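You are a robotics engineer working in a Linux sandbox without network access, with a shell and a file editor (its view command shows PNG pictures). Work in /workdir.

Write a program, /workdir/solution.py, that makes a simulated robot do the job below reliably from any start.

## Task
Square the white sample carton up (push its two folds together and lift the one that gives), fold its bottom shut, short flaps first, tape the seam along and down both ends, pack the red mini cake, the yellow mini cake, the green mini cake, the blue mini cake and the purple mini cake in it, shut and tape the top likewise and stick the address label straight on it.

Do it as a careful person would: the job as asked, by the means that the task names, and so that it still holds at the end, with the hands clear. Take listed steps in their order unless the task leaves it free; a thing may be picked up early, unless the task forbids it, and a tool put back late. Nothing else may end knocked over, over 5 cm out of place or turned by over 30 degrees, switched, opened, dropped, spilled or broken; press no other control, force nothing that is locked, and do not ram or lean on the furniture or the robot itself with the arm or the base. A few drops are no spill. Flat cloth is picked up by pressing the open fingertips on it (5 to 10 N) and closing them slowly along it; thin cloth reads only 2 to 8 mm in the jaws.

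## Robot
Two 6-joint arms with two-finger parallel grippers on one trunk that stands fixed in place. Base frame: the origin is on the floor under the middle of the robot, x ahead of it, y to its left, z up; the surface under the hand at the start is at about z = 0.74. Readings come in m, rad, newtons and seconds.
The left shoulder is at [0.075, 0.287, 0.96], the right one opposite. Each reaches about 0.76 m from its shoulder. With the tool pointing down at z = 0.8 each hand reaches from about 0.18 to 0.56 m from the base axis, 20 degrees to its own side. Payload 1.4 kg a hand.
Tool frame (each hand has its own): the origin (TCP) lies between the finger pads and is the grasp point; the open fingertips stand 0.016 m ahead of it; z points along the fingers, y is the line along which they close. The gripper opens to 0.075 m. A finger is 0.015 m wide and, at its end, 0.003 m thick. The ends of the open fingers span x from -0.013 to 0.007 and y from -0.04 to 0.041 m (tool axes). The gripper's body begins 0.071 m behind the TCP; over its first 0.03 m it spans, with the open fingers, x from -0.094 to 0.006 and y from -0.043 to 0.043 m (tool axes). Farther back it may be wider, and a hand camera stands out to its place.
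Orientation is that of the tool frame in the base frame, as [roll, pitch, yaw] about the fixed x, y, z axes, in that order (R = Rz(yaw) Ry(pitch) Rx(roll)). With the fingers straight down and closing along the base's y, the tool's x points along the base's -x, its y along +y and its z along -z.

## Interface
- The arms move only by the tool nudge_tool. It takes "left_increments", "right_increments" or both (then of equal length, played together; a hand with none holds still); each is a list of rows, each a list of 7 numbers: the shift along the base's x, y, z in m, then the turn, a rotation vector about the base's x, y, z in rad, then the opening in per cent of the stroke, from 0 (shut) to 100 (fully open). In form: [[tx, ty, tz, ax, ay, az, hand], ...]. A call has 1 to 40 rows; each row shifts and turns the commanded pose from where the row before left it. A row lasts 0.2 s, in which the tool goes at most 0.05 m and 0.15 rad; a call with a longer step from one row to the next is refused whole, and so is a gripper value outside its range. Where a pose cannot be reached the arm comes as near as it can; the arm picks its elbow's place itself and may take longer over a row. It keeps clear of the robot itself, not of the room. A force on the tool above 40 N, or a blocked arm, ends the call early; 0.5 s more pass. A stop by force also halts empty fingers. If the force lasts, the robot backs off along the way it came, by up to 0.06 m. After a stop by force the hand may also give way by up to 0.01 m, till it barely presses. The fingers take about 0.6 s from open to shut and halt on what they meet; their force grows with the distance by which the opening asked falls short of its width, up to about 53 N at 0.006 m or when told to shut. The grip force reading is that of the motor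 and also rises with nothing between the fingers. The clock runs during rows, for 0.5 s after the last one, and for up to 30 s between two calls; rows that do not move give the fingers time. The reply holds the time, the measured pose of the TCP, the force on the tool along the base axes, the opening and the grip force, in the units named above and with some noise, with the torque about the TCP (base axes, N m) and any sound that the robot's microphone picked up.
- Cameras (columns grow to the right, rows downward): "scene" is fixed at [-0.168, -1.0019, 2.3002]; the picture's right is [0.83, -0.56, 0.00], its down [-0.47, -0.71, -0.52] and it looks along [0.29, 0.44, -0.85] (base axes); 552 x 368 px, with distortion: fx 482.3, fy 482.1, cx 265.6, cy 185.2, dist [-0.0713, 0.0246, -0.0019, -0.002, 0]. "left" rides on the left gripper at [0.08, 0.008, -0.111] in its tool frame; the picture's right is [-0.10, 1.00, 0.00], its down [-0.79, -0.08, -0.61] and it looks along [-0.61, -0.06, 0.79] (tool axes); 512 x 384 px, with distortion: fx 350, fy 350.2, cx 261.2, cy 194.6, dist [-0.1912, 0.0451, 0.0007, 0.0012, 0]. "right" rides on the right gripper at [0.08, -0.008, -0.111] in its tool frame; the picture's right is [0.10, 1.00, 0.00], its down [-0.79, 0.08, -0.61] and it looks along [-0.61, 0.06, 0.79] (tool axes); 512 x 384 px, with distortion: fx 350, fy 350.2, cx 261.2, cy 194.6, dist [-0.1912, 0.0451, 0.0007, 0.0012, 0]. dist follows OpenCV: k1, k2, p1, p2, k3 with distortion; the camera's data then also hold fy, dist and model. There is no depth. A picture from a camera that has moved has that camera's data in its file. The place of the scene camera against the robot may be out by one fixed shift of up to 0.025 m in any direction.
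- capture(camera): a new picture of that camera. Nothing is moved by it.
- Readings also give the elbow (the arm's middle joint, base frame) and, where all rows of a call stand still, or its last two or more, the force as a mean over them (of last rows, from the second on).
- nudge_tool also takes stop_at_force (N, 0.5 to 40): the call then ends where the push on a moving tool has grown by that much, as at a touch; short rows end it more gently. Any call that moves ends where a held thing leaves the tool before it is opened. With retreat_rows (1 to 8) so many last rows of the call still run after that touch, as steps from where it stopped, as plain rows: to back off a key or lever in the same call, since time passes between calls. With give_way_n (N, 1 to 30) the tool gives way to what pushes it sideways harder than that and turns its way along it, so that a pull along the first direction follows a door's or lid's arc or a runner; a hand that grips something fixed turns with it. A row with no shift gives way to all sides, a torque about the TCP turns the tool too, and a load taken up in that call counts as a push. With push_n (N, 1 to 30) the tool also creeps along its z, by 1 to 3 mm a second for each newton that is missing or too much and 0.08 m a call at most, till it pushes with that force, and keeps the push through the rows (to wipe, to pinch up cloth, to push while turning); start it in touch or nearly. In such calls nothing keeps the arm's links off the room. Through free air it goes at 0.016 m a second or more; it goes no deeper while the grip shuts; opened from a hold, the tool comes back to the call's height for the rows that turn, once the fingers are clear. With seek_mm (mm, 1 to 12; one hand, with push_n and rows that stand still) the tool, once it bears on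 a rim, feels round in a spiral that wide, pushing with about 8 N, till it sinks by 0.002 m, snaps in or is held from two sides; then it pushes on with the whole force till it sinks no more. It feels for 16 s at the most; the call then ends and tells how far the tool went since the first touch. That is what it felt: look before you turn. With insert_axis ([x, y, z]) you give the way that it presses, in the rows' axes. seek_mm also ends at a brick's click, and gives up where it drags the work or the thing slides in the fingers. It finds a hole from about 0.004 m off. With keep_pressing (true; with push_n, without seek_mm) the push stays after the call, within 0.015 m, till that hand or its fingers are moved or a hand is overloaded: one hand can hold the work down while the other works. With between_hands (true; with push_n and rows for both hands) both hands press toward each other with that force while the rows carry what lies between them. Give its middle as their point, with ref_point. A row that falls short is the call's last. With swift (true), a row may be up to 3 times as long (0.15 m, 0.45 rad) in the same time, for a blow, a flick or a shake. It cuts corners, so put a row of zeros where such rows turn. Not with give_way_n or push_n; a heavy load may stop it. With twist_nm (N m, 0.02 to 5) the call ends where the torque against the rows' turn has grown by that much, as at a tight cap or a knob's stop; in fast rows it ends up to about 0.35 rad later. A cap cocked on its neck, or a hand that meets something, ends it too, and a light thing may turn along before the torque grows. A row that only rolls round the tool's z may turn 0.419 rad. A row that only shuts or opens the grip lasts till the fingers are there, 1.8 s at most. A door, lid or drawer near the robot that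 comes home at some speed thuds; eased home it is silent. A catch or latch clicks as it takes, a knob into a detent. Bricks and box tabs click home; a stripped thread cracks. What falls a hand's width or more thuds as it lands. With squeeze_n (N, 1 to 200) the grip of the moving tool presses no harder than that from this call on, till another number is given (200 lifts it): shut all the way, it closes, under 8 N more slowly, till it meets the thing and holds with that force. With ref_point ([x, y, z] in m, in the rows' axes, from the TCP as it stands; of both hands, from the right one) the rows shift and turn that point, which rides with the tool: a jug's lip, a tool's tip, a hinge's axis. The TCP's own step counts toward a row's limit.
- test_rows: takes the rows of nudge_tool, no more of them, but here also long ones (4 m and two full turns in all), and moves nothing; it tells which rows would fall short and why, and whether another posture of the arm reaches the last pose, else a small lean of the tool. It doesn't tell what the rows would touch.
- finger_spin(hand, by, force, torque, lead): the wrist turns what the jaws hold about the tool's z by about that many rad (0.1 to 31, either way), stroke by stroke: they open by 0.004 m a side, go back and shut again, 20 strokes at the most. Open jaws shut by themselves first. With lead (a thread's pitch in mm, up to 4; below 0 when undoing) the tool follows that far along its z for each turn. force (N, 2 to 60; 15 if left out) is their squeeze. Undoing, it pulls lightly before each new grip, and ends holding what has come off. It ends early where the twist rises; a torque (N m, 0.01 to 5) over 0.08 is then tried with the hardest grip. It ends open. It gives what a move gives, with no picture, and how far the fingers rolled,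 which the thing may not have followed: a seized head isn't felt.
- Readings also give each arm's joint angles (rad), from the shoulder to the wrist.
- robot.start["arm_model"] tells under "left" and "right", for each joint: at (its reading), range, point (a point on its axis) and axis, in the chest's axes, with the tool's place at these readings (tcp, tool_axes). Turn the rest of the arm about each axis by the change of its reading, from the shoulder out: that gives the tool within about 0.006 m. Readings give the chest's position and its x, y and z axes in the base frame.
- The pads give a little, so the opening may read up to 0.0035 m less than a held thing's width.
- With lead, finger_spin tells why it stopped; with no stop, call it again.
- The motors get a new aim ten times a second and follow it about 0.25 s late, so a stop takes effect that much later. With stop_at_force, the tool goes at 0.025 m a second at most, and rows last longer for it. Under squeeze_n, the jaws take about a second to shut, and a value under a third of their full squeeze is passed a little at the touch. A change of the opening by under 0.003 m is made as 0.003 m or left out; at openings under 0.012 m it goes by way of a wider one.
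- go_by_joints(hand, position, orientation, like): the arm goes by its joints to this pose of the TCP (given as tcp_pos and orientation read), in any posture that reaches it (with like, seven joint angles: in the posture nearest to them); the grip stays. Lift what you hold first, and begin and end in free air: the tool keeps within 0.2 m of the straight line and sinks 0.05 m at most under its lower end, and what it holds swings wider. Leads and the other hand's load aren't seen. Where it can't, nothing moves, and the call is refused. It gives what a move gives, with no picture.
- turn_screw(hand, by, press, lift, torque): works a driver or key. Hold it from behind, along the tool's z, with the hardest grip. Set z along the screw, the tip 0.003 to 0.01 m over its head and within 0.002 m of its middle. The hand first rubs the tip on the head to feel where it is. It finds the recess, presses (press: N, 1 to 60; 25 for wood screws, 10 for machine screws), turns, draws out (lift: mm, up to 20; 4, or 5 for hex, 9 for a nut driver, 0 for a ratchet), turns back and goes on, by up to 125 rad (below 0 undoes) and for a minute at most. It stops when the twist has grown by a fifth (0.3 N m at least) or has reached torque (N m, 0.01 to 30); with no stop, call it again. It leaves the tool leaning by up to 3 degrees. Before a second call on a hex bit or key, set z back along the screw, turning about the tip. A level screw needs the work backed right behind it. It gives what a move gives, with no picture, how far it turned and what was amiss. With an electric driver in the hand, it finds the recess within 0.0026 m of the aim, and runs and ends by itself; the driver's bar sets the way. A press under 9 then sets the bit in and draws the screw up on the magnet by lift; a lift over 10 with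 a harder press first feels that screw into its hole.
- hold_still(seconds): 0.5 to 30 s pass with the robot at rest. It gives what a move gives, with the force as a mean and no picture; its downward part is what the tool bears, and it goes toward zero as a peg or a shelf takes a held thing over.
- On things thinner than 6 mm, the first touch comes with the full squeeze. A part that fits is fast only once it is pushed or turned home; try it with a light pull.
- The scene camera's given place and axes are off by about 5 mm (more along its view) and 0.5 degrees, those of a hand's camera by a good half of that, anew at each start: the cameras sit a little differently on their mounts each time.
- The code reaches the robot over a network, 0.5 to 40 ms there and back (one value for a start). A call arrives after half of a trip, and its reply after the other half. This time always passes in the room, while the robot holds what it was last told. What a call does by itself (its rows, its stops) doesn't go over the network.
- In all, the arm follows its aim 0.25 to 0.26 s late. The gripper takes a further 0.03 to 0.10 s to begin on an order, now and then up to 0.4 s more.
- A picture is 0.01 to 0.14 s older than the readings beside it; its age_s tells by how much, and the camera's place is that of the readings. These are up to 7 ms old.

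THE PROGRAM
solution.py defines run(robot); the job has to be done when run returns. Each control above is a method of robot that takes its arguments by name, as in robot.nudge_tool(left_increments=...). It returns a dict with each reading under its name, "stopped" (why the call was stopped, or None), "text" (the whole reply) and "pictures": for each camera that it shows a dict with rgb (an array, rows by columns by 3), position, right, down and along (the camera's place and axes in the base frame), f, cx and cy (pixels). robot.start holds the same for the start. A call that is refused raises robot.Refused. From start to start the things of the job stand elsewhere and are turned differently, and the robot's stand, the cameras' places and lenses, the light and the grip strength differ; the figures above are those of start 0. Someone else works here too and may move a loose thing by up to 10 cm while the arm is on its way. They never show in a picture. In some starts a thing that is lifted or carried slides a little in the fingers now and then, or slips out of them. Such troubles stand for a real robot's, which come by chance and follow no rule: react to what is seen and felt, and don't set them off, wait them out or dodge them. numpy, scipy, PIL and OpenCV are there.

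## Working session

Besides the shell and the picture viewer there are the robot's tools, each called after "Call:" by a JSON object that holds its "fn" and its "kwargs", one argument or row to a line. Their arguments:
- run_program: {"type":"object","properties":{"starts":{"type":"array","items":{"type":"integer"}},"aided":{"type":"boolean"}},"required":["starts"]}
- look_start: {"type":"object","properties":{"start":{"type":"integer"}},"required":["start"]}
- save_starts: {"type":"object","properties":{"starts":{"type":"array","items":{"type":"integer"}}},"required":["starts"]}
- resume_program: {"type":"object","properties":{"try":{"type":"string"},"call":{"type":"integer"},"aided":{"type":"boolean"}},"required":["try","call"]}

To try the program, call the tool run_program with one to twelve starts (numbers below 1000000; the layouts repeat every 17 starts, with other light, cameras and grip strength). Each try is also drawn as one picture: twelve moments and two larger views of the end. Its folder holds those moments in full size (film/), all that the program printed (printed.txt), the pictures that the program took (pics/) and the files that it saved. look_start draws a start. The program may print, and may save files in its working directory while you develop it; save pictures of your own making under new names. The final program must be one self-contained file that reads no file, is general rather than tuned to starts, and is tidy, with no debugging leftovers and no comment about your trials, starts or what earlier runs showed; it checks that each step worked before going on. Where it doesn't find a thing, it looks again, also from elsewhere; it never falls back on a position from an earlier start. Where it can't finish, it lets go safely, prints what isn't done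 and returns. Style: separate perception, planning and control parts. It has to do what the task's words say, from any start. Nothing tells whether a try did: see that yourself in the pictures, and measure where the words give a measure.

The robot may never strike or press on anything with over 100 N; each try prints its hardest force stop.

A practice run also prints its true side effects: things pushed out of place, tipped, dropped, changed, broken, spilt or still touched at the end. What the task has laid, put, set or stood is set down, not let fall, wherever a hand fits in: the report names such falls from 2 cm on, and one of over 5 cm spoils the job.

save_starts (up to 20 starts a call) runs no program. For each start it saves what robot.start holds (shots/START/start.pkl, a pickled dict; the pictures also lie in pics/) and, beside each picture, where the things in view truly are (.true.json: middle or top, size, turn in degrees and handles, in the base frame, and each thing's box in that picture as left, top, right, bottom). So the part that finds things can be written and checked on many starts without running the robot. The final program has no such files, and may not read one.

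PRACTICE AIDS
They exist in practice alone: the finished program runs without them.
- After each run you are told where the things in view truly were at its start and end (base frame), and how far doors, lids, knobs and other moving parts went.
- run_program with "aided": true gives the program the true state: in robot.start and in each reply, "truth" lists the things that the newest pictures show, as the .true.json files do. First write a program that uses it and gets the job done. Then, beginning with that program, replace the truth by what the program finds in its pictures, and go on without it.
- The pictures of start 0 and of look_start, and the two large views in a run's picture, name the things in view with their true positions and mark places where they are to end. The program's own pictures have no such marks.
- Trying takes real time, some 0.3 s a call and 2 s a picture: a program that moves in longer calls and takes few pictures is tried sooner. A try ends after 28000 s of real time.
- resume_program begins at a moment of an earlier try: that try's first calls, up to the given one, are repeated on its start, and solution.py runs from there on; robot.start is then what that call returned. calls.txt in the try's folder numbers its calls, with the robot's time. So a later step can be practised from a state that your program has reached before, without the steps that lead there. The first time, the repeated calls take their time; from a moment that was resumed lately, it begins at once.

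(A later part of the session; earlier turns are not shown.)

```bash
cd /workdir/dev; cat job.py
```

```text
from worker import *


# =====================================================================================
# Control: the steps of the job
# =====================================================================================
TOP_SPOTS = {"left": (-0.092, 0, TOP + 0.002), "right": (0.092, 0, TOP + 0.002)}
TAPED_DEPTH = 0.028


class Job(Worker):
    """Each step begins from the state that was last seen, so that it can be taken up again after a trouble."""

    def __init__(self, robot):
        super().__init__(robot)
        self.retry = 0

    # ---- the carton's place and shape ----------------------------------------------
    def drag(self, goal, spots, force=4):
        """Slide the carton to a pose with fingertips that press on it. They slip a little, so they go a little beyond."""
        arms, carton = self.arms, self.carton
        for span in (1, 0.7):
            paths, merit = plan_drag(arms, carton, goal, {hand: vec(span, 1, 1) * spot for hand, spot in spots.items()})
            if merit > 0.03:
                break
        if merit < 0:
            goal = between(carton.T, goal, 0.6)
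            paths, merit = plan_drag(arms, carton, goal, {"right": np.mean(list(spots.values()), 0)})
        require(merit, "drag the carton")
        arms.travel({**PARK, **{hand: raised(path[0], 0.04) for hand, path in paths.items()}}, 0)
        self.move({hand: [raised(path[0], 0.004), Step(path[0], -force * EZ)] for hand, path in paths.items()}, speed=0.06)
        ways = {hand: unit(tf(path[-1], TIP) - tf(path[0], TIP) + 1e-9) for hand, path in paths.items()}
        self.move({hand: [Step(shifted(T, 0.009 * ways[hand]), force * (0.33 * ways[hand] - EZ)) for T in path[1:]]
                   for hand, path in paths.items()}, speed=0.08)
        self.move({hand: [arms.where(hand), raised(arms.where(hand), 0.04)] for hand in paths}, speed=0.1)
        self.see_carton(carton.moved_to(goal))

    def make_room(self):
        """Bring the flat carton to where it can be squared, and the loose things out of its way."""
        for enough in (0.06, 0.04, 0.02, 0, -0.02, -0.03):
            flat = self.carton
            there = plan_squaring_site(self.arms, flat, enough)
            self.clear(squaring_zone(self.arms, flat, there))
            if there is not flat:
                self.drag(there.T, {"left": (-0.15, 0.004, 0), "right": (0.11, 0.004, 0)}, 7)
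            elif separation(self.see_carton(), flat) < 0.02:
                return
        raise Failure("the flat carton does not come to its place")

    def on_fold(self, flat):
        radius = norm(tf(self.arms.where("right"), TIP) - tf(on_table(*footing(flat)), (LENGTH / 2, 0, 0)))
        confirm(radius > 0.145, "the fingertip has slipped off the fold")

    def lead_fold(self, flat, *stages):
        """Lead the right fold along its arc through stages (angle, force), against the left fingertip on the other fold."""
        left, steps = fold_tool("left", flat, -0.125, 0), []
        for angle, force in stages:
            T = on_arc(flat, angle)
            push = force * unit(tf(left, TIP) - tf(T, TIP))
            steps.append((Step(left, -push * vec(1, 1, 0) - 2 * EZ), Step(T, push)))
        self.move(dict(zip(SIDE, zip(*steps))), speed=0.05)
        self.on_fold(flat)

    def meet_groove(self, flat, height):
        """Set the left fingertip on the table at one fold of the flat carton, and the right one between the walls' ends at the other,
        at a height over the table as it feels it. The right hand repeats its approach till the joints' friction is made up for."""
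        arms, u = self.arms, heading(footing(flat)[1])
        above = {"left": fold_tool("left", flat, -0.135, 0.008), "right": fold_tool("right", flat, 0.312, 0.008)}
        arms.travel({hand: raised(T, 0.04) for hand, T in above.items()}, 0)
        self.move({hand: [T] for hand, T in above.items()}, speed=0.08)
        arms.settle(above, 0.003, 1)
        self.move({hand: [Step(raised(arms.aimed(hand), -0.008), -4 * EZ)] for hand in SIDE}, speed=0.04, rest=1)
        goal = fold_tool("right", flat, 0.297, height + tf(arms.where("right"), TIP)[2] - TABLE_Z)
        T = shifted(goal, -0.003 * u - 0.001 * EZ)
        for _ in range(5):
            self.move({"left": [Step(fold_tool("left", flat, -0.122, 0), -2 * EZ)], "right": [shifted(T, 0.025 * u), T]}, speed=0.04)
            error = tf(goal, TIP) - tf(arms.where("right"), TIP)
            if abs(error[2]) < 0.0008:
                break
            T = shifted(T, 0.8 * error - 0.5 * (error @ u) * u)

    def buckle(self, flat):
        """Push the flat carton's folds together and lift the right one."""
        arms, u = self.arms, heading(footing(flat)[1])
        self.meet_groove(flat, (0.0072, 0.0058, 0.0086)[self.retry % 3])
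        left, right = fold_tool("left", flat, -0.125, 0), arms.aimed("right")
        for force, lift in ((3, 0), (12, 0), (25, 0), (25, 0.007), (25, 0.02)):
            self.move({"left": [Step(left, force * u - 2 * EZ)], "right": [Step(raised(right, lift), -force * u)]}, speed=0.03)
            self.on_fold(flat)
        self.lead_fold(flat, (15, 25), (25, 22), (35, 17))
        opened = norm(tf(arms.where("right"), TIP) - tf(arms.where("left"), TIP)) < 0.389
        if not opened:
            self.lead_fold(flat, (15, 17), (2, 12))
        confirm(opened, "the carton has not opened")

    def meet_fold(self, flat, angle):
        """Set the fingertips on both folds of a carton that stands partly open."""
        arms, u = self.arms, heading(footing(flat)[1])
        left, right = fold_tool("left", flat, -0.137, 0), on_arc(flat, angle)
        outward = unit(heading(footing(flat)[1]) * np.cos(angle * DEG / 2) + EZ * np.sin(angle * DEG / 2))
        arms.travel({"left": raised(shifted(left, -0.01 * u), 0.04), "right": shifted(right, 0.04 * outward)}, 0)
        self.move({"left": [raised(left, 0.006), Step(left, -2 * EZ)], "right": [shifted(right, 0.016 * outward)]}, speed=0.06)
        arms.settle({"right": shifted(right, 0.016 * outward)}, 0.001)
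        self.lead_fold(flat, (angle, 3), (angle, np.interp(angle, (20, 60, 90), (20, 9, 6))))

    def lean_over(self, flat, angle, seconds):
        """Lead the walls from their angle over to the other side and keep them there, so that they spring back square."""
        press = unit(-EZ - 0.22 * heading(footing(flat)[1]))
        self.lead_fold(flat, *[stage for stage in ((45, 13), (55, 10), (65, 8), (78, 6)) if stage[0] > angle], (max(angle, 90), 6))
        self.move({"left": [fold_tool("left", flat, -0.16, 0.04), fold_tool("left", flat, -0.24, 0.12)],
                   "right": [Step(on_arc(flat, 94), 8 * press), Step(on_arc(flat, 98), 11 * press)]})
        self.go("right", *[Step(on_arc(flat, angle), 10 * press) for angle in (108, 116, 124, 132, 137)], speed=0.05)
        self.arms.rest(seconds)
        self.go("right", *[Step(on_arc(flat, angle), 2 * press) for angle in (125, 112, 100)], raised(on_arc(flat, 94), 0.008),
                raised(on_arc(flat, 94), 0.05), speed=0.06)
        self.see_carton(flat.sheared(0))

    def square(self):
        for seconds in (6, 10, 20):
            if self.carton.shear < 4 * DEG:
                break
            angle = 90 - self.carton.shear / DEG
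            if angle < 12:
                self.make_room()
            self.guesses = [self.carton.sheared(shear * DEG) for shear in (0, 45)]
            if angle < 12:
                self.buckle(self.carton)
            else:
                self.meet_fold(self.carton, angle)
            self.lean_over(self.carton, angle, seconds)
        confirm(abs(self.carton.shear) < 12 * DEG, "the carton is not square")

    def stand_up(self, foot):
        arms, carton = self.arms, self.carton
        meet, path, merit, standing = plan_stand_up(arms, carton, standing_site(arms, STANDING_YAW), foot)
        require(merit, "stand the carton up")
        arms.travel({"left": PARK["left"], "right": drawn_back(meet, FLAP_ENTRY)}, 0.05)
        self.arrive("right", meet, speed=0.06)
        self.go("right", Step(between(meet, path[0], 0.5), opening=0.02), Step(path[0], opening=0), rest=3, speed=0.05)
        confirm(0.0012 < arms.width("right") < 0.009, "the right hand has missed the flap")
        self.guesses = [standing.folded({FAR_FLAP: -10 * DEG}), carton]
        self.go("right", *[raised(T, -0.004 * (k >= 4)) for k, T in enumerate(path)][1:], speed=0.06, rest=1)
        arms.grip("right", 0.05)
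        self.go("right", drawn_back(path[-1], 0.045), speed=0.08)
        confirm(not self.see_carton().lies, "the carton has fallen back")

    def lay_down(self):
        arms = self.arms
        for _ in range(3):
            there = plan_turning_site(arms, self.carton)
            if there is self.carton:
                break
            self.drag(there.T, TOP_SPOTS)
        path, merit, lying_down = plan_lay_down(arms, self.carton)
        require(merit, "lay the carton down")
        arms.travel({"left": PARK["left"], "right": raised(path[0], 0.04)}, 0)
        self.arrive("right", raised(path[0], 0.008), speed=0.06)
        arms.bias["right"] = (arms.aimed("right") - raised(path[0], 0.008))[:3, 3]
        self.guesses = [lying_down.moved_to(shifted(lying_down.T, 0.05 * lying_down.T[:3, 2])), self.carton]
        arms.track([{"right": [Step(T, -force * EZ)]} for T, force in zip(path, (4, 4, 3, 2, 1.5))], np.eye(3)[:2], speed=0.04)
        self.go("right", *[shifted(T, arms.bias["right"]) for T in path[5:]], speed=0.03)
        confirm(self.see_carton().lies, "the carton has not tipped over")

    def upend(self):
        """Stand the squared carton on its top flaps."""
        if self.carton.lies:
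            self.square()
            self.stand_up(HEIGHT / 2 + FLAP)

    def turn_over(self):
        if self.carton.shut:
            self.lay_down()
        if self.carton.lies:
            self.stand_up(TOP)
        self.spread()

    # ---- flaps ---------------------------------------------------------------------
    def spread(self):
        """Slide the open carton to its site and bend its long flaps outward, clear of the short ones."""
        arms, site = self.arms, standing_site(self.arms, FOLDING_YAW)
        if self.carton.gapes and stands_at(self.carton, site, 0.025, 5 * DEG):
            return
        paths, merit, spread = plan_spread(arms, self.carton, site, -46 * DEG)
        if merit < 0:
            self.slide_to(site)
            paths, merit, spread = plan_spread(arms, self.carton, site, -46 * DEG)
        require(merit, "spread the long flaps")
        self.pinch(paths)
        self.move({hand: [Step(T, -EZ) for T in path[2:5]] for hand, path in paths.items()}, speed=0.06)
        arms.rest(4)
        self.move({hand: [path[3], Step(path[3], opening=PINCH_OPENING)] for hand, path in paths.items()}, speed=0.08)
        self.move({hand: [path[5]] for hand, path in paths.items()})
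        flaps = self.see_carton(spread).flaps
        confirm(max(flaps[key] for key in LONG_FLAPS) < -4 * DEG, "the long flaps do not stay spread")

    def fold(self, hand, pinch, roll, press, holding=None):
        """Bend a flap and keep the fingertip on it. The other hand, if it is holding a flap down, leaves when this one takes over."""
        arms = self.arms
        self.pinch({hand: pinch})
        self.go(hand, *roll[:3], speed=0.07)
        if holding:
            self.leave_flap(OTHER[hand], holding)
            self.park(OTHER[hand])
        for steps, speed in ((roll[3:], 0.07), (press[:2], 0.018), (press[2:] + press[-1:], 0.07)):
            arms.track([{hand: [step]} for step in steps], EZ[None], speed=speed)

    def leave_flap(self, hand, steps):
        self.go(hand, steps[-2].T, raised(steps[2].T, 0.01), raised(steps[2].T, 0.06), speed=0.08)

    def fold_alone(self, hand, key, last, seconds):
        arms, carton = self.arms, self.carton
        plan = plan_fold(arms, hand, carton, key, last)
        self.park(OTHER[hand])
        self.fold(hand, *plan)
        arms.rest(seconds)
        self.leave_flap(hand, plan[2])
        self.see_carton(carton.folded({key: 0.64 * (last - 12) * DEG}))

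    def crease(self, hand, key, last):
        """Bend a flap far beyond level, so that it springs back to level."""
        arms, carton = self.arms, self.carton
        steps = plan_crease(arms, hand, carton, key, last)
        arms.travel({OTHER[hand]: PARK[OTHER[hand]], hand: raised(steps[0].T, 0.03)}, steps[0].opening)
        arms.track([{hand: [step]} for step in steps[:1] * 2 + steps + steps[-1:]], sliding=True, speed=0.05)
        arms.rest(2)
        self.go(hand, *[Step(step.T, opening=step.opening) for step in steps[-2::-1]], raised(steps[0].T, 0.03), speed=0.06)
        self.see_carton(carton.folded({key: PI / 2}))

    def fold_right_flap(self):
        if self.carton.flaps[RIGHT_FLAP] < 42 * DEG:
            self.fold_alone("right", RIGHT_FLAP, 100, 3 + 4 * self.retry)
            confirm(self.carton.flaps[RIGHT_FLAP] > 42 * DEG, "the right flap has sprung back")
        for last, enough in ((152, 82), (158, 80), (162, 75)):
            if self.carton.flaps[RIGHT_FLAP] < enough * DEG:
                self.crease("right", RIGHT_FLAP, last)
        confirm(self.carton.flaps[RIGHT_FLAP] > 71 * DEG, "the right flap does not stay down")

    def fold_far_flap(self):
        """The right hand folds the left short flap and holds it down till the far flap lies over it."""
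        arms, carton = self.arms, self.carton
        short, far = plan_trapping(arms, carton)
        self.park("left")
        self.guesses = [carton.folded({LEFT_FLAP: 87 * DEG, FAR_FLAP: 50 * DEG})]
        self.fold("right", *short)
        self.fold("left", *far, holding=short[2])
        arms.rest(6)
        self.leave_flap("left", far[2])
        confirm(self.see_carton().traps_short_flaps, "the far flap does not lie over the short ones")

    def slide_to(self, site):
        for _ in range(2):
            if stands_at(self.carton, site, 0.016, 4 * DEG):
                break
            if self.carton.shut:
                self.drag(raised(site, self.carton.T[2, 3] - TABLE_Z), TOP_SPOTS)
                continue
            hand, path, there = plan_slide(self.arms, self.carton, site)
            self.park(OTHER[hand])
            self.pinch({hand: path})
            self.go(hand, Step(path[2], -0.5 * EZ), speed=0.04, turn=0.15)
            self.arms.settle({hand: path[2]}, 0.003, 2)
            self.go(hand, Step(path[2], opening=PINCH_OPENING), path[3], speed=0.08)
            self.see_carton(there)

    def hold_long_flaps(self):
        """Leaves the left hand holding both flaps down."""
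        arms, carton = self.arms, self.carton
        hold = plan_press(arms, "left", carton, -0.075, STROKE, alone=False)
        astride = shifted(hold, np.mean(carton.gap) * carton.T[:3, 1])
        arms.travel({"left": raised(astride, 0.085)}, STROKE)
        self.arrive("left", raised(astride, 0.07), speed=0.06)
        self.go("left", raised(arms.aimed("left"), -0.025), Step(raised(hold, 0.025), -3 * EZ), Step(hold, -10 * EZ), Step(hold, -16 * EZ), speed=0.04)
        carton = self.see_carton(carton.closed(), carton.closed(60 * DEG), hands=["right"])
        self.guesses = [carton.closed(), carton.closed(52 * DEG)]
        confirm(carton.shut, "the long flaps are not down")

    def close(self):
        """Fold the upper flaps shut, short ones first, and tape them."""
        if self.is_taped():
            return
        self.stage_gun()
        if not self.carton.traps_short_flaps:
            self.spread()
            self.fold_right_flap()
            self.fold_far_flap()
        for seconds in (6, 8, 12):
            if np.ptp(self.carton.gap) > 0.061:
                self.fold_alone("left", min(LONG_FLAPS, key=self.carton.flaps.get), 90, seconds)
        confirm(np.ptp(self.carton.gap) < 0.069, "the long flaps have sprung back")
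        self.slide_to(standing_site(self.arms, TAPING_YAW))
        self.hold_long_flaps()
        self.tape()
        confirm(self.is_taped(), "the tape does not run along the seam and down both ends")

    # ---- tape ----------------------------------------------------------------------
    def tape(self):
        """Roll the gun up the right wall, along the seam and down the left wall, and cut the tape. The left hand holds the carton:
        first astride the seam, then beside it."""
        arms, carton = self.arms, self.carton
        R = carton.T[:3, :3]
        raises, merit = plan_taping(arms, carton, TAPING_GRIP)
        require(merit, "tape the seam")

        def step(x, z, raise_by, fx=0.0, fz=0.0):
            T = shifted(gun_upright(carton, x, z, raise_by), -ROLLER_DRIFT * (fz < -2 and x < 0.05) * R[:, 1])
            return Step(T @ TAPING_GRIP, R @ vec(fx, 0, fz), inv(TAPING_GRIP)[:3, 3])

        def roll(steps, lower=0.0, cutting=False):
            """Returns how far the roller has gone beyond its last aim."""
            for s in [s.shifted(-lower * EZ) for s in steps]:
                pressing = R.T @ s.wrench[:3]
                brace = Step(arms.aimed("left"), -HOLDING_FORCE * EZ - 0.6 * pressing[0] * R[:, 0])
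                arms.track([{"right": [s]}], R.T[np.abs(pressing) < 1.2], meanwhile={"left": [brace]}, speed=0.05)
                beyond = (tf(arms.where("right"), s.at) - tf(s.T, s.at)) @ unit(s.wrench[:3] + 1e-9)
                confirm(norm(pressing) < 3 or beyond < 0.022, "the tape gun has lost touch with the carton")
                confirm(cutting or not arms.heard("snap"), "the tape has torn")
            return beyond

        steps = [step(x, z, raise_by, fx, fz) for (x, z, _, _, fx, fz), raise_by in zip(TAPE_PATH, raises)]
        cuts = [step(-WALL_RUN, TAPE_PATH[-1][1], raise_by, 4, 0) for raise_by in (42, 50, 56, 62)]
        off = step(-WALL_RUN - 0.025, TAPE_PATH[-1][1], 42)
        self.take_gun(TAPING_GRIP)
        hold = plan_hold(arms, carton, steps[HAND_OVER:] + cuts + [off])
        arms.travel({"right": steps[0].T}, speed=0.15, turn=0.5)
        lower = np.clip(roll(steps[:HAND_OVER + 1]) - GRIP_GIVE, 0, 0.012)
        self.go("left", arms.aimed("left"), raised(arms.aimed("left"), 0.035))
        arms.travel({"left": raised(hold, 0.03)}, 0)
        self.go("left", hold, Step(hold, -16 * EZ), speed=0.06)
        roll(steps[HAND_OVER + 1:-1], lower)
        for cut in steps[-1:] + cuts:
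            roll([cut], lower, cutting=True)
            if arms.heard("snap"):
                break
        self.move({"right": [off], "left": [Step(hold, -12 * EZ)]}, speed=0.05)
        self.go("left", hold, raised(hold, 0.03))
        self.park("left")
        self.put_down("right")
        self.see_carton()

    def is_taped(self):
        """Judge the tape by the last look at the carton."""
        return self.carton.shut and taped_share(self.carton, self.seen, -0.115, 0.115) > 0.85 and all(map(self.end_is_taped, SIDE))

    def end_is_taped(self, hand):
        """Whether the tape runs down the end wall on this hand's side. The hand takes a closer look if the last one does not show that."""
        carton, side = self.carton, -SIDE[hand]
        for sight in ((-side, 0.2, -0.2), (-side, 0.3, -0.6)):
            with contextlib.suppress(Failure):
                if taped_depth(carton, self.seen, side) < TAPED_DEPTH:
                    self.view_from([hand], carton.at(side * END, 0, 0.02), 0.33, carton.T[:3, :3] @ sight)
                    self.look([hand])
        return taped_depth(carton, self.seen, side) >= TAPED_DEPTH

    # ---- cakes and label -----------------------------------------------------------
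    def look_inside(self):
        self.arms.travel({"right": plan_view(self.arms, "right", self.carton.at(0, 0.05, 0), -EZ)}, speed=0.16, turn=0.55)
        return self.look(["right"])

    def is_packed(self, name):
        return holds(self.carton, name, self.seen) or holds(self.carton, name, self.look_inside())

    def pack(self, name):
        arms = self.arms
        if name not in self.things and self.is_packed(name):
            return
        self.spread()
        paths, setting = plan_packing(arms, self.carton, COLOURS.index(name))

        def merits():
            return np.minimum(setting, cake_merits(arms, "right", name, self.known(name).T).max(1) + 0.04)

        enough = min(0.09, setting.max() - 0.02)
        if merits().max() < enough:
            self.move_cake(name, self.carton.points(), setting > enough)
        self.park("left")
        tilt = best(range(len(paths)), merits(), "pack the %s cake" % name, 0.2, -0.0002 * np.abs(CAKE_TILTS))
        entry, above, low, there, clear = paths[tilt]
        self.pick_cake("right", name, tilt)
        confirm(not has_moved(self.carton, self.look_inside()), "the carton has been moved")
        arms.travel({"right": entry}, speed=0.16, turn=0.55)
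        self.arrive("right", above, speed=0.1)
        arms.bias["right"] = (arms.aimed("right") - above)[:3, 3]
        arms.track([{"right": [Step(T)]} for T in (low, there, raised(there, -0.004))], speed=0.06)
        del self.loads["right"]
        arms.let_go("right", 0.066)
        self.go("right", clear, entry, speed=0.1)
        arms.grip("right", STROKE, 1, squeeze_n=200)
        self.see_carton()
        confirm(self.is_packed(name), "the %s cake does not show in the carton" % name)

    def take_label(self):
        """Peel the label off its feeder by its free end. Returns the tool's pose in the label's frame."""
        arms = self.arms
        there = plan_labelling_site(arms, self.carton)
        if there is not self.carton:
            self.drag(there.T, TOP_SPOTS, 6)
        self.park("right")
        label = self.see("feeder", "left", 0.33).T
        confirm(share("white", self.seen, label, (-0.02, 0.05), (-0.03, 0.03)) > 0.4, "there is no label on the feeder")
        grip = best(LABEL_GRIPS, label_merits(arms, self.carton), "take the label", 0.15, -0.001 * np.arange(len(LABEL_GRIPS)))
        arms.travel({"left": shifted(label @ grip, -0.04 * label[:3, 0])}, 0.035)
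        self.arrive("left", label @ grip, speed=0.04)
        arms.grip("left", 0, 5)
        self.go("left", *[shifted(label @ grip, rise * EZ - back * label[:3, 0]) for rise, back in ((0.015, 0.005), (0.05, 0.03))], speed=0.025)
        self.go("left", shifted(label @ grip, 0.14 * EZ - 0.06 * label[:3, 0]), speed=0.06)
        arms.take("left", carried(inv(grip), balls((-0.03, 0, -0.015), (0.03, 0, -0.055), 0.04, 2)))
        return grip

    def lay_label(self, grip):
        """Lower the label onto the carton, free end first; the right hand holds that end while the left lets go."""
        arms = self.arms
        for _ in range(3):
            carton = self.carton
            arms.travel({"left": label_on(carton, 0, 0.1) @ grip}, speed=0.12, turn=0.4)
            if separation(self.see_carton(hands=["right"]), carton) < 0.02:
                break
        self.arrive("left", label_on(carton, 0, 0.075, 5) @ grip, speed=0.05)
        offset = (arms.aimed("left") - label_on(carton, 0, 0.075, 5) @ grip)[:3, 3]
        self.go("left", *[shifted(label_on(carton, 0, height, pitch) @ grip, offset) for height, pitch in ((0.04, 15), (0.012, 12))], speed=0.03)
        arms.take("left", NOTHING)
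        dab = plan_press(arms, "right", carton, 0.015, alone=False)
        arms.travel({"right": raised(dab, 0.05)}, 0)
        self.go("right", dab, Step(dab, -8 * EZ), speed=0.05)
        arms.grip("left", 0.014)
        self.go("left", label_on(carton, 0.05, 0.012, 12) @ grip, speed=0.02)
        self.go("left", label_on(carton, 0.07, 0.07, 20) @ grip)
        self.go("right", dab, raised(dab, 0.05))

    def is_labelled(self):
        """Whether, in the last look at the carton, something hides the middle of its tape."""
        return taped_share(self.carton, self.seen, -0.055, 0.025) < 0.25

    def stick_label(self):
        self.see_carton()
        if not self.is_labelled():
            self.lay_label(self.take_label())
        self.park("left")
        for x in (0.028, -0.015, -0.055):
            dab = plan_press(self.arms, "right", self.carton, x, 0.04)
            self.arms.travel({"right": raised(dab, 0.04)}, 0.04)
            self.go("right", dab, Step(dab, -7 * EZ), dab, raised(dab, 0.04), speed=0.06)
        self.see_carton()
        confirm(self.is_labelled(), "the label does not show on the carton")

    # ---- the whole job -------------------------------------------------------------
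    def steps(self):
        return [("find the things", self.survey), ("square the carton up", self.upend), ("fold and tape its bottom", self.close),
                ("turn it over", self.turn_over), *[("pack the %s cake" % name, functools.partial(self.pack, name)) for name in COLOURS],
                ("shut and tape the top", self.close), ("stick the label on", self.stick_label)]

    def attempt(self, step, tries=6):
        """Take a step, again after each trouble. Returns whether it worked."""
        troubles = Failure, self.arms.robot.Refused
        for self.retry in range(tries):
            try:
                step()
                return True
            except troubles as trouble:
                print("Trouble: %s." % trouble)
            with contextlib.suppress(*troubles):
                self.recover()
        return False


def run(robot):
    job = Job(robot)
    left_to_do = [what for what, _ in itertools.dropwhile(lambda step: job.attempt(step[1]), job.steps())]
    for what, step in (("put the tape gun back", job.return_gun), ("draw the hands back", functools.partial(job.park, *SIDE))):
        if not job.attempt(step, 3):
            left_to_do.append(what)
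    print("Not done: %s." % "; ".join(left_to_do) if left_to_do else "The carton is packed, taped and labelled.")
```

```bash
cd /workdir/dev; cat worker.py; cat drive.py
```

```text
from plans import *


# =====================================================================================
# Control: looking at the things and handling the loose ones
# =====================================================================================
SURVEY = {
    "left": [(-0.4, -0.4, 2.1, 1.3, 1.3, -1.6), (0.8, 0.1, 2.1, 1.1, 2.4, -1.0), (0.6, 0.3, 1.4, 1.2, 1.8, -0.8),
             (0.6, 0.1, 1.6, 1.0, 1.6, 0.4), (0.4, -0.4, 2.3, 0.4, 1.2, 1.7), (0.2, 0.0, 2.2, 0.3, 0.8, 1.4),
             (0.2, 0.4, 1.7, 1.3, 0.8, 1.6), (0.0, 0.0, 1.5, 1.4, 1.57, 0.0)],
    "right": [(0.7, -0.1, 2.2, 0.5, 2.4, -0.9), (0.0, -0.2, 2.2, 0.7, 2.3, -1.8), (-0.8, 0.4, 1.4, 1.3, 1.6, -1.1),
              (-0.8, 0.0, 2.1, 0.9, 0.9, 1.4), (-0.3, 0.0, 1.7, 1.3, 1.8, 1.6), (0.4, 0.2, 1.3, 1.4, 1.5, 1.5),
              (0.2, 0.3, 1.9, 0.8, 0.8, 1.8), (0.0, -0.1, 1.5, 1.3, 1.57, 0.0)]}
SIGHT = {"left": unit(vec(0.25, -0.6, -0.75)), "right": unit(vec(0.4, 0.3, -0.85))}
LOOKOUTS = (("left", 0.4, 0.05), ("right", 0.42, -0.55), ("left", 0.6, 0.2), ("right", 0.3, -0.25), ("left", 0.62, -0.1),
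            ("right", 0.65, -0.4), ("left", 0.3, 0.3), ("right", 0.45, -0.1))


def confirm(condition, otherwise):
    if not condition:
        raise Failure(otherwise)


class Worker:
    """Keeps track of where the things are, and takes and puts the loose ones."""

    def __init__(self, robot):
        self.arms = Mover(robot)
        self.things = self.arms.things
        self.palettes = {}
        self.seen = []      # the evidence of the last look
        self.guesses = []   # states in which the present motion may leave the carton
        self.loads = {}     # for a hand that holds something: its name, the thing where it lay, and the tool's pose in its frame
        self.gun_home = None

    @property
    def carton(self):
        return self.things["carton"]

    # ---- looking -------------------------------------------------------------------
    def survey(self):
        """Look over the whole table, calibrate the arms on it and find the things."""
        arms, views = self.arms, []
        arms.swing({hand: [PARK[hand]] for hand in SIDE})
        for hand in SIDE:
            for posture in SURVEY[hand]:
                arms.jump(hand, vec(*posture))
                arms.rest()
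                views.append(arms.look(hand))
            arms.jump(hand, PARK[hand])
        models, misfit = calibrate(views)
        confirm(misfit < 1.5, "the views of the table do not fit together")
        arms.adopt(models)
        self.palettes = {hand: Palette([view for view in views if view.hand == hand]) for hand in SIDE}
        self.things.update(find_things([Evidence(view, self.palettes[view.hand]) for view in views]))
        for name in SOUGHT:
            self.known(name)

    def look(self, hands, on_wood=None):
        arms = self.arms
        arms.rest()
        self.seen = [Evidence(arms.look(hand), self.palettes[hand], arms.spheres(OTHER[hand], arms.where(OTHER[hand])), on_wood) for hand in hands]
        return self.seen

    def view_from(self, hands, target, distance=0.42, sight=None):
        def viewpoints(hands):
            return {hand: plan_view(self.arms, hand, target, SIGHT[hand] if sight is None else sight, distance) for hand in hands}

        try:
            self.arms.travel(viewpoints(hands), STROKE)
        except Failure:
            for hand in hands:
                self.arms.travel(viewpoints([hand]), STROKE)

    def look_for(self, name, thing):
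        """Search the whole table for a thing, from more and more places."""
        evidences, others = [], [other for key, other in self.things.items() if key not in (name, "table")]
        for hand, x, y in LOOKOUTS:
            with contextlib.suppress(Failure):
                self.park(OTHER[hand])
                self.view_from([hand], vec(x, y, TABLE_Z), 0.5, vec(x - 0.2, 0, -0.7))
                evidences += self.look([hand])
                found = find_anywhere(thing, evidences, self.things["bench"], others)
                if found:
                    self.things[name] = found
                    return found
        raise Failure("the %s is not to be found" % (name + " cake" * (name in COLOURS)))

    def known(self, name):
        return self.things.get(name) or self.look_for(name, SOUGHT[name])

    def still_there(self, name, hand, tolerance, **options):
        """Measure a thing anew from where the hand is. One that does not show is no longer known."""
        expected = self.things.pop(name)
        found = find(expected, self.look([hand]), **options)
        confirm(found, "the %s is gone from its place" % (name + " cake" * (name in COLOURS)))
        self.things[name] = found
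        return separation(found, expected) < tolerance

    def see(self, name, hand, distance):
        for _ in range(3):
            self.view_from([hand], self.known(name).middle, distance)
            if self.still_there(name, hand, 0.04):
                break
        return self.things[name]

    def see_carton(self, *guesses, hands=tuple(SIDE)):
        """Measure the carton anew, and note loose things that have moved. The given hands are free to move for a good view."""
        guesses, self.guesses = guesses or self.guesses or [self.carton], []
        for _ in range(3):
            self.things["carton"] = guesses[0]
            self.view_from(hands, guesses[0].middle)
            self.look(SIDE, lambda points: np.abs(self.things["bench"].inside(points) - 0.25) < 0.25)
            self.things["carton"] = find_carton(guesses, self.seen)
            if norm(self.carton.middle - guesses[0].middle) < 0.05:
                break
            guesses = [self.carton]
        if likeness(self.carton, self.seen) < 0.6:
            self.look_for("carton", self.carton)
        self.things.update(find_moved({name: self.things[name] for name in ("gun", *COLOURS) if name in self.things}, self.seen))
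        return self.carton

    # ---- small motions -------------------------------------------------------------
    def park(self, *hands):
        away = [hand for hand in hands if np.abs(self.arms.posture(hand) - PARK[hand]).max() > 0.02]
        self.arms.travel({hand: PARK[hand] for hand in away})

    def move(self, paths, **options):
        stop = self.arms.follow(paths, **options)
        confirm(not stop, "an arm was stopped: %s" % stop)

    def go(self, hand, *path, **options):
        self.move({hand: path}, **options)

    def arrive(self, hand, T, **options):
        self.go(hand, T, **options)
        self.arms.settle({hand: T})

    def pinch(self, paths):
        """Hands come by the first pose of their paths to the second, and take a flap there."""
        arms, poses = self.arms, {hand: path[1] for hand, path in paths.items()}
        arms.travel({hand: path[0] for hand, path in paths.items()}, PINCH_OPENING)
        self.move({hand: [T] for hand, T in poses.items()}, speed=0.08)
        arms.settle(poses, 0.003, 2)
        self.move({hand: [Step(arms.aimed(hand), opening=0)] for hand in poses}, rest=3)
        for hand in poses:
            confirm(0.0012 < arms.width(hand) < 0.009, "the %s hand has missed the flap" % hand)

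    def withdraw(self, hand):
        """Open a hand and draw it back from whatever it touches."""
        arms, here = self.arms, self.arms.where(hand)
        arms.go(hand, here)
        arms.let_go(hand, min(STROKE, max(PINCH_OPENING, arms.width(hand) + 0.01)))
        for T in (raised(drawn_back(here, 0.04), 0.015), raised(drawn_back(here, 0.05), 0.08)):
            if arms.merits(hand, T, without=("carton",), alone=False) > 0:
                arms.go(hand, T)

    def recover(self):
        """After a trouble: stop pressing, put back what the hands still hold, draw them away and look at the carton."""
        arms = self.arms
        arms.follow({hand: [arms.where(hand)] for hand in self.loads or SIDE})
        for hand in list(self.loads):
            if arms.width(hand) < self.loads[hand][1].THICKNESS:
                del self.loads[hand]
            elif self.loads[hand][0] in COLOURS:
                arms.go(hand, raised(arms.where(hand), max(0, TABLE_Z + 0.24 - arms.where(hand)[2, 3])))
        for hand in sorted(SIDE, key=lambda hand: hand not in self.loads):
            with contextlib.suppress(Failure):
                self.put_down(hand) if hand in self.loads else self.withdraw(hand)
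        self.park(*(set(SIDE) - set(self.loads)))
        for hand in list(self.loads):
            self.put_down(hand)
        for hand in SIDE:
            arms.grip(hand, STROKE, 1, squeeze_n=200)
        if "carton" in self.things:
            self.see_carton(self.carton, *self.guesses)

    # ---- loose things --------------------------------------------------------------
    def lift(self, hand, name, grip, height, speed):
        thing = self.things.pop(name)
        self.loads[hand] = name, thing, grip
        self.arms.take(hand, carried(inv(grip), thing.BALLS), thing.MASS, tf(inv(grip), thing.CENTRE))
        self.go(hand, raised(thing.T @ grip, height), speed=speed)

    def put_down(self, hand, T=None):
        """Set what the hand holds on the table, with the tool at T or else where it was taken."""
        arms, (name, thing, grip) = self.arms, self.loads[hand]
        T = thing.T @ grip if T is None else T
        arms.travel({hand: raised(T, 0.05)}, speed=0.14, turn=0.5)
        self.go(hand, raised(T, 0.015), speed=0.08)
        arms.settle({hand: raised(T, 0.015)}, 0.004, 1)
        self.go(hand, Step(raised(arms.aimed(hand), -0.016), -5 * thing.MASS * EZ, tf(inv(grip), thing.CENTRE)), speed=0.04)
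        del self.loads[hand]
        self.things[name] = thing.moved_to(T @ inv(grip))
        arms.let_go(hand, min(STROKE, arms.width(hand) + 0.028))
        self.go(hand, raised(T, 0.06))
        arms.grip(hand, STROKE, 1, squeeze_n=200)

    def pick_cake(self, hand, name, tilt):
        """Take a cake with the given tilt of the tool."""
        arms, grips = self.arms, cake_grips([CAKE_TILTS[tilt]], CAKE_YAWS)
        for _ in range(3):
            cake = self.things[name]
            swing = np.abs(arms.model[hand].rough_joints(cake.T @ grips) - arms.posture(hand)).max(1)
            grip = best(grips, cake_merits(arms, hand, name, cake.T)[tilt], "take the %s cake" % name, 0.15, -0.005 * swing)
            arms.travel({hand: raised(cake.T @ grip, 0.06)}, CAKE_OPENING)
            if self.still_there(name, hand, 0.015):
                break
        T = self.things[name].T @ grip
        self.go(hand, raised(T, 0.04), raised(T, 0.002), speed=0.08)
        arms.settle({hand: T})
        arms.grip(hand, 0, 8, squeeze_n=3)
        confirm(0.044 < arms.width(hand) < 0.06, "the %s cake is not in the hand" % name)
        self.lift(hand, name, grip, 0.07, 0.1)

    def move_cake(self, name, zone, tilts=None):
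        hand, tilt, there = plan_cake_move(self.arms, name, zone, tilts)
        self.park(OTHER[hand])
        self.pick_cake(hand, name, tilt)
        self.put_down(hand, there)

    def take_gun(self, grip):
        arms = self.arms
        for _ in range(3):
            gun = self.see("gun", "right", 0.36)
            require(gun_merits(arms, gun, grip[None])[0], "take the tape gun")
            arms.travel({"right": raised(gun.T @ grip, 0.07)}, STROKE)
            if stays(gun, self.look(["right"])):
                break
        self.go("right", Step(raised(gun.T @ grip, 0.05), opening=0.05), gun.T @ grip, speed=0.08)
        arms.settle({"right": gun.T @ grip})
        arms.grip("right", 0, 5)
        confirm(0.017 < arms.width("right") < 0.031, "the tape gun is not in the hand")
        self.gun_home = self.gun_home or gun
        self.lift("right", "gun", grip, 0.05, 0.05)

    def move_gun(self, places, liking, taping=False):
        grip, place = plan_gun_move(self.arms, self.things["gun"], places, liking, taping)
        self.take_gun(grip)
        self.put_down("right", place.T @ grip)

    def stage_gun(self):
        """Lay the gun so that the hand can take it for taping."""
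        gun = self.known("gun")
        if gun_merits(self.arms, gun, TAPING_GRIP[None])[0] < 0.03:
            places = gun_places((22, 28, 34, 40))
            self.move_gun(places, [-separation(place, self.gun_home or gun) for place in places], True)

    def return_gun(self):
        home = self.gun_home
        if home and separation(self.known("gun"), home) > 0.02:
            nearer = unit((arm_base("right") - home.middle) * vec(1, 1, 0))
            self.move_gun([home.moved_to(shifted(home.T, shift * nearer)) for shift in (0, 0.012, 0.024)], (0, -1, -2))
            confirm(separation(self.see("gun", "right", 0.36), home) < 0.05, "the tape gun is not back in its place")

    def clear(self, zone):
        """Move the cakes and the gun away from the zone's points, and fetch cakes that the carton would hem in."""
        arms = self.arms
        for name in COLOURS:
            if self.known(name) and (clearance(arms, zone, [name]) < 0.012 or hemmed_in(arms, name)):
                self.move_cake(name, zone)
        gun = self.known("gun")
        if clearance(arms, zone, ["gun"]) < 0.012:
            places = [place for place in gun_places((0, 12, 24, 30, 36)) if min(block.distance(zone).min() for block in place.blocks()) > 0.02]
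            self.move_gun(places, [0.2 * (gun_merits(arms, place, TAPING_GRIP[None])[0] > 0.06) - separation(place, gun) for place in places])
"""dev driver: truth-backed finders, checkpoints, dry world"""
import glob, time, copy
import job as J
from job import *
from lab import Lab, log, pickle, os, sys, traceback
from lab2 import true_carton
np.set_printoptions(precision=3,suppress=True,linewidth=200)
import worker as W
def relabel(c,guess):
    best=None
    for s in ((1,1,1),(1,-1,-1),(-1,1,-1),(-1,-1,1)):
        T=c.T@pose(R=np.diag(s).astype(float)); score=np.trace(T[:3,:3].T@guess.T[:3,:3])
        if best is None or score>best[0]: best=(score,Carton(T,{(e*s[2],a,d*s[a]):v for (e,a,d),v in c.flaps.items()},c.shear*s[2]))
    return best[1]
def truth_carton(truth):
    """frame with z toward the top end"""
    loc={'left':-EX,'right':EX,'front':EY,'back':-EY}
    shear=(90-truth.get('right wall',truth.get('left wall'))['now'])*DEG; best=None
    for sh in (shear,-shear):
        c=Carton(np.eye(4),None,sh); P=[];Q=[]
        for k,t in truth.items():
            w=k.split()
            if k=='carton': P.append(c.hinge(1,1,1)[:3,3]*vec(1,1,0)); Q.append(t['centre'])
            elif w[-1]=='flap':
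                key=(1 if w[1]=='top' else -1,int(w[0] in('front','back')),int(loc[w[0]].sum())); P.append(c.hinge(*key)[:3,3]); Q.append(t['pivot']); c.flaps[key]=t['now']*DEG
            elif w[-1]=='wall': P.append(c.hinge(1,int(w[0]=='back'),int(loc[w[0]].sum()))[:3,3]*vec(1,1,0)); Q.append(t['centre'])
        P,Q=np.array(P),np.array(Q); R,e=Rotation.align_vectors(Q-Q.mean(0),P-P.mean(0)); R=R.as_matrix(); c.T=pose(Q.mean(0)-R@P.mean(0),R)
        if best is None or e<best[0]: best=(e,c)
    return best[1],best[0]
def show(c):
    f=lambda e:' '.join('%d'%round(c.flaps[(e,)+k[1:]]/DEG) for k in (LEFT_FLAP,RIGHT_FLAP,NEAR_FLAP,FAR_FLAP))
    return 'at %s yaw %.1f z%s shear %.1f LRNF %s / %s'%(c.T[:3,3],azimuth(c.T[:3,0])/DEG,c.T[:3,2].round(2),c.shear/DEG,f(1),f(-1))
def err(t,x): return 'NONE' if x is None else '%.0f %.0f %.1f'%(*(x.middle-t.middle)[:2]*1000,difference(t.T,x.T)[5]/DEG*bool(x.TURN))
def cerr(t,c): return err(t,c)+' z%.0f sh%.1f fl '%((c.T-t.T)[2,3]*1000,(c.shear-t.shear)/DEG)+' '.join('%.0f'%((c.flaps[k]-t.flaps[k])/DEG) for k in SHORT_FLAPS+LONG_FLAPS)
NAMES=['survey','upend','bottom','turn',*COLOURS,'top','label']
def true_thing(lab,name,near):
    if name=='gun': t=lab.truth['red tape gun']; return Gun.lying_at(t['centre'],t['yaw']*DEG)
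    if name=='feeder': t=lab.truth['address label']; return Feeder(pose(t['centre'],rz((t['yaw']+90)*DEG)))
    if name in COLOURS: return Cake(on_table(min(lab.cakes if lab.n>60 else lab.all_cakes.values(),key=lambda t:norm(t['centre']-near.middle))['centre']),name)
    fresh={k:t for k,t in lab.truth.items() if t['n']>lab.n-2 or lab.n<60}
    c,e=truth_carton({**{k:t for k,t in lab.truth.items() if 'wall' in k and not any('wall' in f for f in fresh)},**fresh})
    for k,t in lab.truth.items():
        w=k.split()
        if w[-1]=='flap': c.flaps[(1 if w[1]=='top' else -1,int(w[0] in('front','back')),1 if w[0] in('right','front') else -1)]=t['now']*DEG
    return relabel(c,near)
class Stop(Exception): pass
class DevJob(Job):
    stage=0; troubles=0; limit=99
    def true(s,name,near):
        try: return true_thing(s.arms.robot,name,near)
        except Exception: return None
    def keep(s,kind,**k):
        a=s.arms; pickle.dump(dict(kind=kind,views=k.pop('views',None) or [e.view for e in s.seen],n=a.robot.n,arms=[a.spheres(h,a.where(h)) for h in SIDE],things=dict(s.things),**k),open('see_%03d_%s.pkl'%(a.robot.n,kind),'wb'))
    def survey(s):
        def cal(views):
            m=calibrate(views); s.views=views; log('MISFIT %.2f'%m[1]); return m
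        W.calibrate=cal; super().survey(); true={k:s.true(k,s.things[k]) for k in SOUGHT}
        s.keep('things',views=s.__dict__.pop('views'),true={**s.things,**true})
        log('FOUND',*['%s %s [%s]'%(k,s.things[k].middle[:2].round(2),true[k] and err(true[k],s.things[k])) for k in SOUGHT])
    def see_carton(s,*g,**k):
        guesses=g or s.guesses or [s.carton]; before=dict(s.things); c=super().see_carton(*g,**k); t=s.true('carton',c)
        log('SEE',s.arms.robot.n,sys._getframe(1).f_code.co_name,show(c),'off',err(guesses[0],c),'like %.2f'%likeness(c,s.seen),'ERR',t and cerr(t,c))
        for n in ('gun',*COLOURS):
            if s.things.get(n) is not before.get(n): log('MOVED',n,err(before[n],s.things[n]))
        s.keep('carton',expected=guesses[0],guesses=guesses,true=t or c)
        if not k: checkpoint(s)
        return c
    def still_there(s,name,hand,*a,**k):
        e=s.things[name]
        try: return super().still_there(name,hand,*a,**k)
        finally:
            x=s.things.get(name); t=s.true(name,x or e); log('THING',s.arms.robot.n,name,'off',err(e,x),'like %.2f'%likeness(x or e,s.seen),'ERR',t and err(t,x)); s.keep(name if name not in COLOURS else 'cake',expected=e,true=t or x)
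    def tape(s):
        a=s.arms; old=a.track; out=[]
        def tr(legs,*x,**k):
            old(legs,*x,**k); st=legs[0]['right'][0]
            if norm(st.wrench[:3])>3: out.append('%d'%(1000*(tf(a.where('right'),st.at)-tf(st.T,st.at))@unit(st.wrench[:3])))
        a.track=tr
        try: super().tape()
        finally: a.__dict__.pop('track',0); log('BEYOND',*out)
    def look_inside(s):
        ev=super().look_inside(); c=s.carton; x=find(c,ev,shown=.2); s.keep('inside',expected=c,true=c)
        log('INSIDE',s.arms.robot.n,err(c,x),'like %.2f'%likeness(x or c,ev,.2)); return ev
    def lift(s,hand,name,*a):
        if name=='gun': log('STAYS %.2f'%likeness(s.things[name],s.seen,.05)); s.keep('near',expected=s.things[name],true=s.things[name])
        log('LIFT',s.arms.robot.n,hand,name,'width %.4f'%s.arms.width(hand)); super().lift(hand,name,*a)
    def is_taped(s):
        if not s.carton.shut: return False
        a=taped_share(s.carton,s.seen,-.115,.115),taped_depth(s.carton,s.seen,-1); r=super().is_taped()
        log('TAPE %.2f %.3f'%a,'%.3f'%taped_depth(s.carton,s.seen,1),r); s.keep('tape',expected=s.carton,true=s.carton); return r
    def recover(s):
        log('RECOVER',s.arms.robot.n)
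        try: super().recover()
        except Exception: log(traceback.format_exc()); raise
    def attempt(s,step,tries=6):
        def f():
            try: step()
            except (Failure,s.arms.robot.Refused) as e:
                log('TROUBLE',s.arms.robot.n,e,'<',*[x.name+':%d'%x.lineno for x in traceback.extract_tb(e.__traceback__)[1:]]); s.arms.robot.capture(camera='scene'); s.troubles+=1
                if s.troubles>s.limit: raise Stop
                raise
        return super().attempt(f,tries)
def checkpoint(job):
    a=job.arms; lab=a.robot; d={k:v for k,v in a.__dict__.items() if k not in('robot','reading','track')}
    for f in glob.glob('ck_%03d_*'%lab.n): os.remove(f)
    pickle.dump(dict(arms=d,job={k:v for k,v in job.__dict__.items() if k not in('arms','things','seen','troubles','limit')},n=lab.n,truth=lab.truth,cakes=lab.cakes,all_cakes=lab.all_cakes,
        reading={k:v for k,v in a.reading.items() if k!='pictures'}),open('ck_%03d_%s.pkl'%(lab.n,(NAMES+['end'])[job.stage]),'wb'))
def load_checkpoint(job,lab,f):
    d=pickle.load(open(f,'rb')); job.arms.__dict__.update(d['arms']); job.arms.reading=d['reading']; job.things=job.arms.things; job.__dict__.update(d['job'])
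    lab.n,lab.truth,lab.cakes,lab.all_cakes=d['n'],d['truth'],d['cakes'],d['all_cakes']
def run(robot,ck=None,until=None,limit=5):
    lab=Lab(robot); t0=time.time()
    if ck:
        class S: start=pickle.load(open(ck,'rb'))['reading']
        job=DevJob(S); job.arms.robot=lab; load_checkpoint(job,lab,ck); job.look(SIDE)
    else: job=DevJob(lab)
    job.limit=limit; steps=job.steps(); last=NAMES.index(until)+1 if until else len(steps)
    try:
        while job.stage<last and job.attempt(steps[job.stage][1]):
            log('DONE',lab.n,NAMES[job.stage],'t=%.0f real=%.0f cpu=%.0f'%(job.arms.reading['time'],time.time()-t0,time.process_time())); job.stage+=1; checkpoint(job)
        if job.stage==len(steps): job.attempt(job.return_gun,3); job.park(*SIDE)
        print('reached',(NAMES+['end'])[job.stage])
    except Exception as e:
        isinstance(e,Stop) or log(traceback.format_exc()); print('FAILED',lab.n,NAMES[min(job.stage,10)],repr(e))
```

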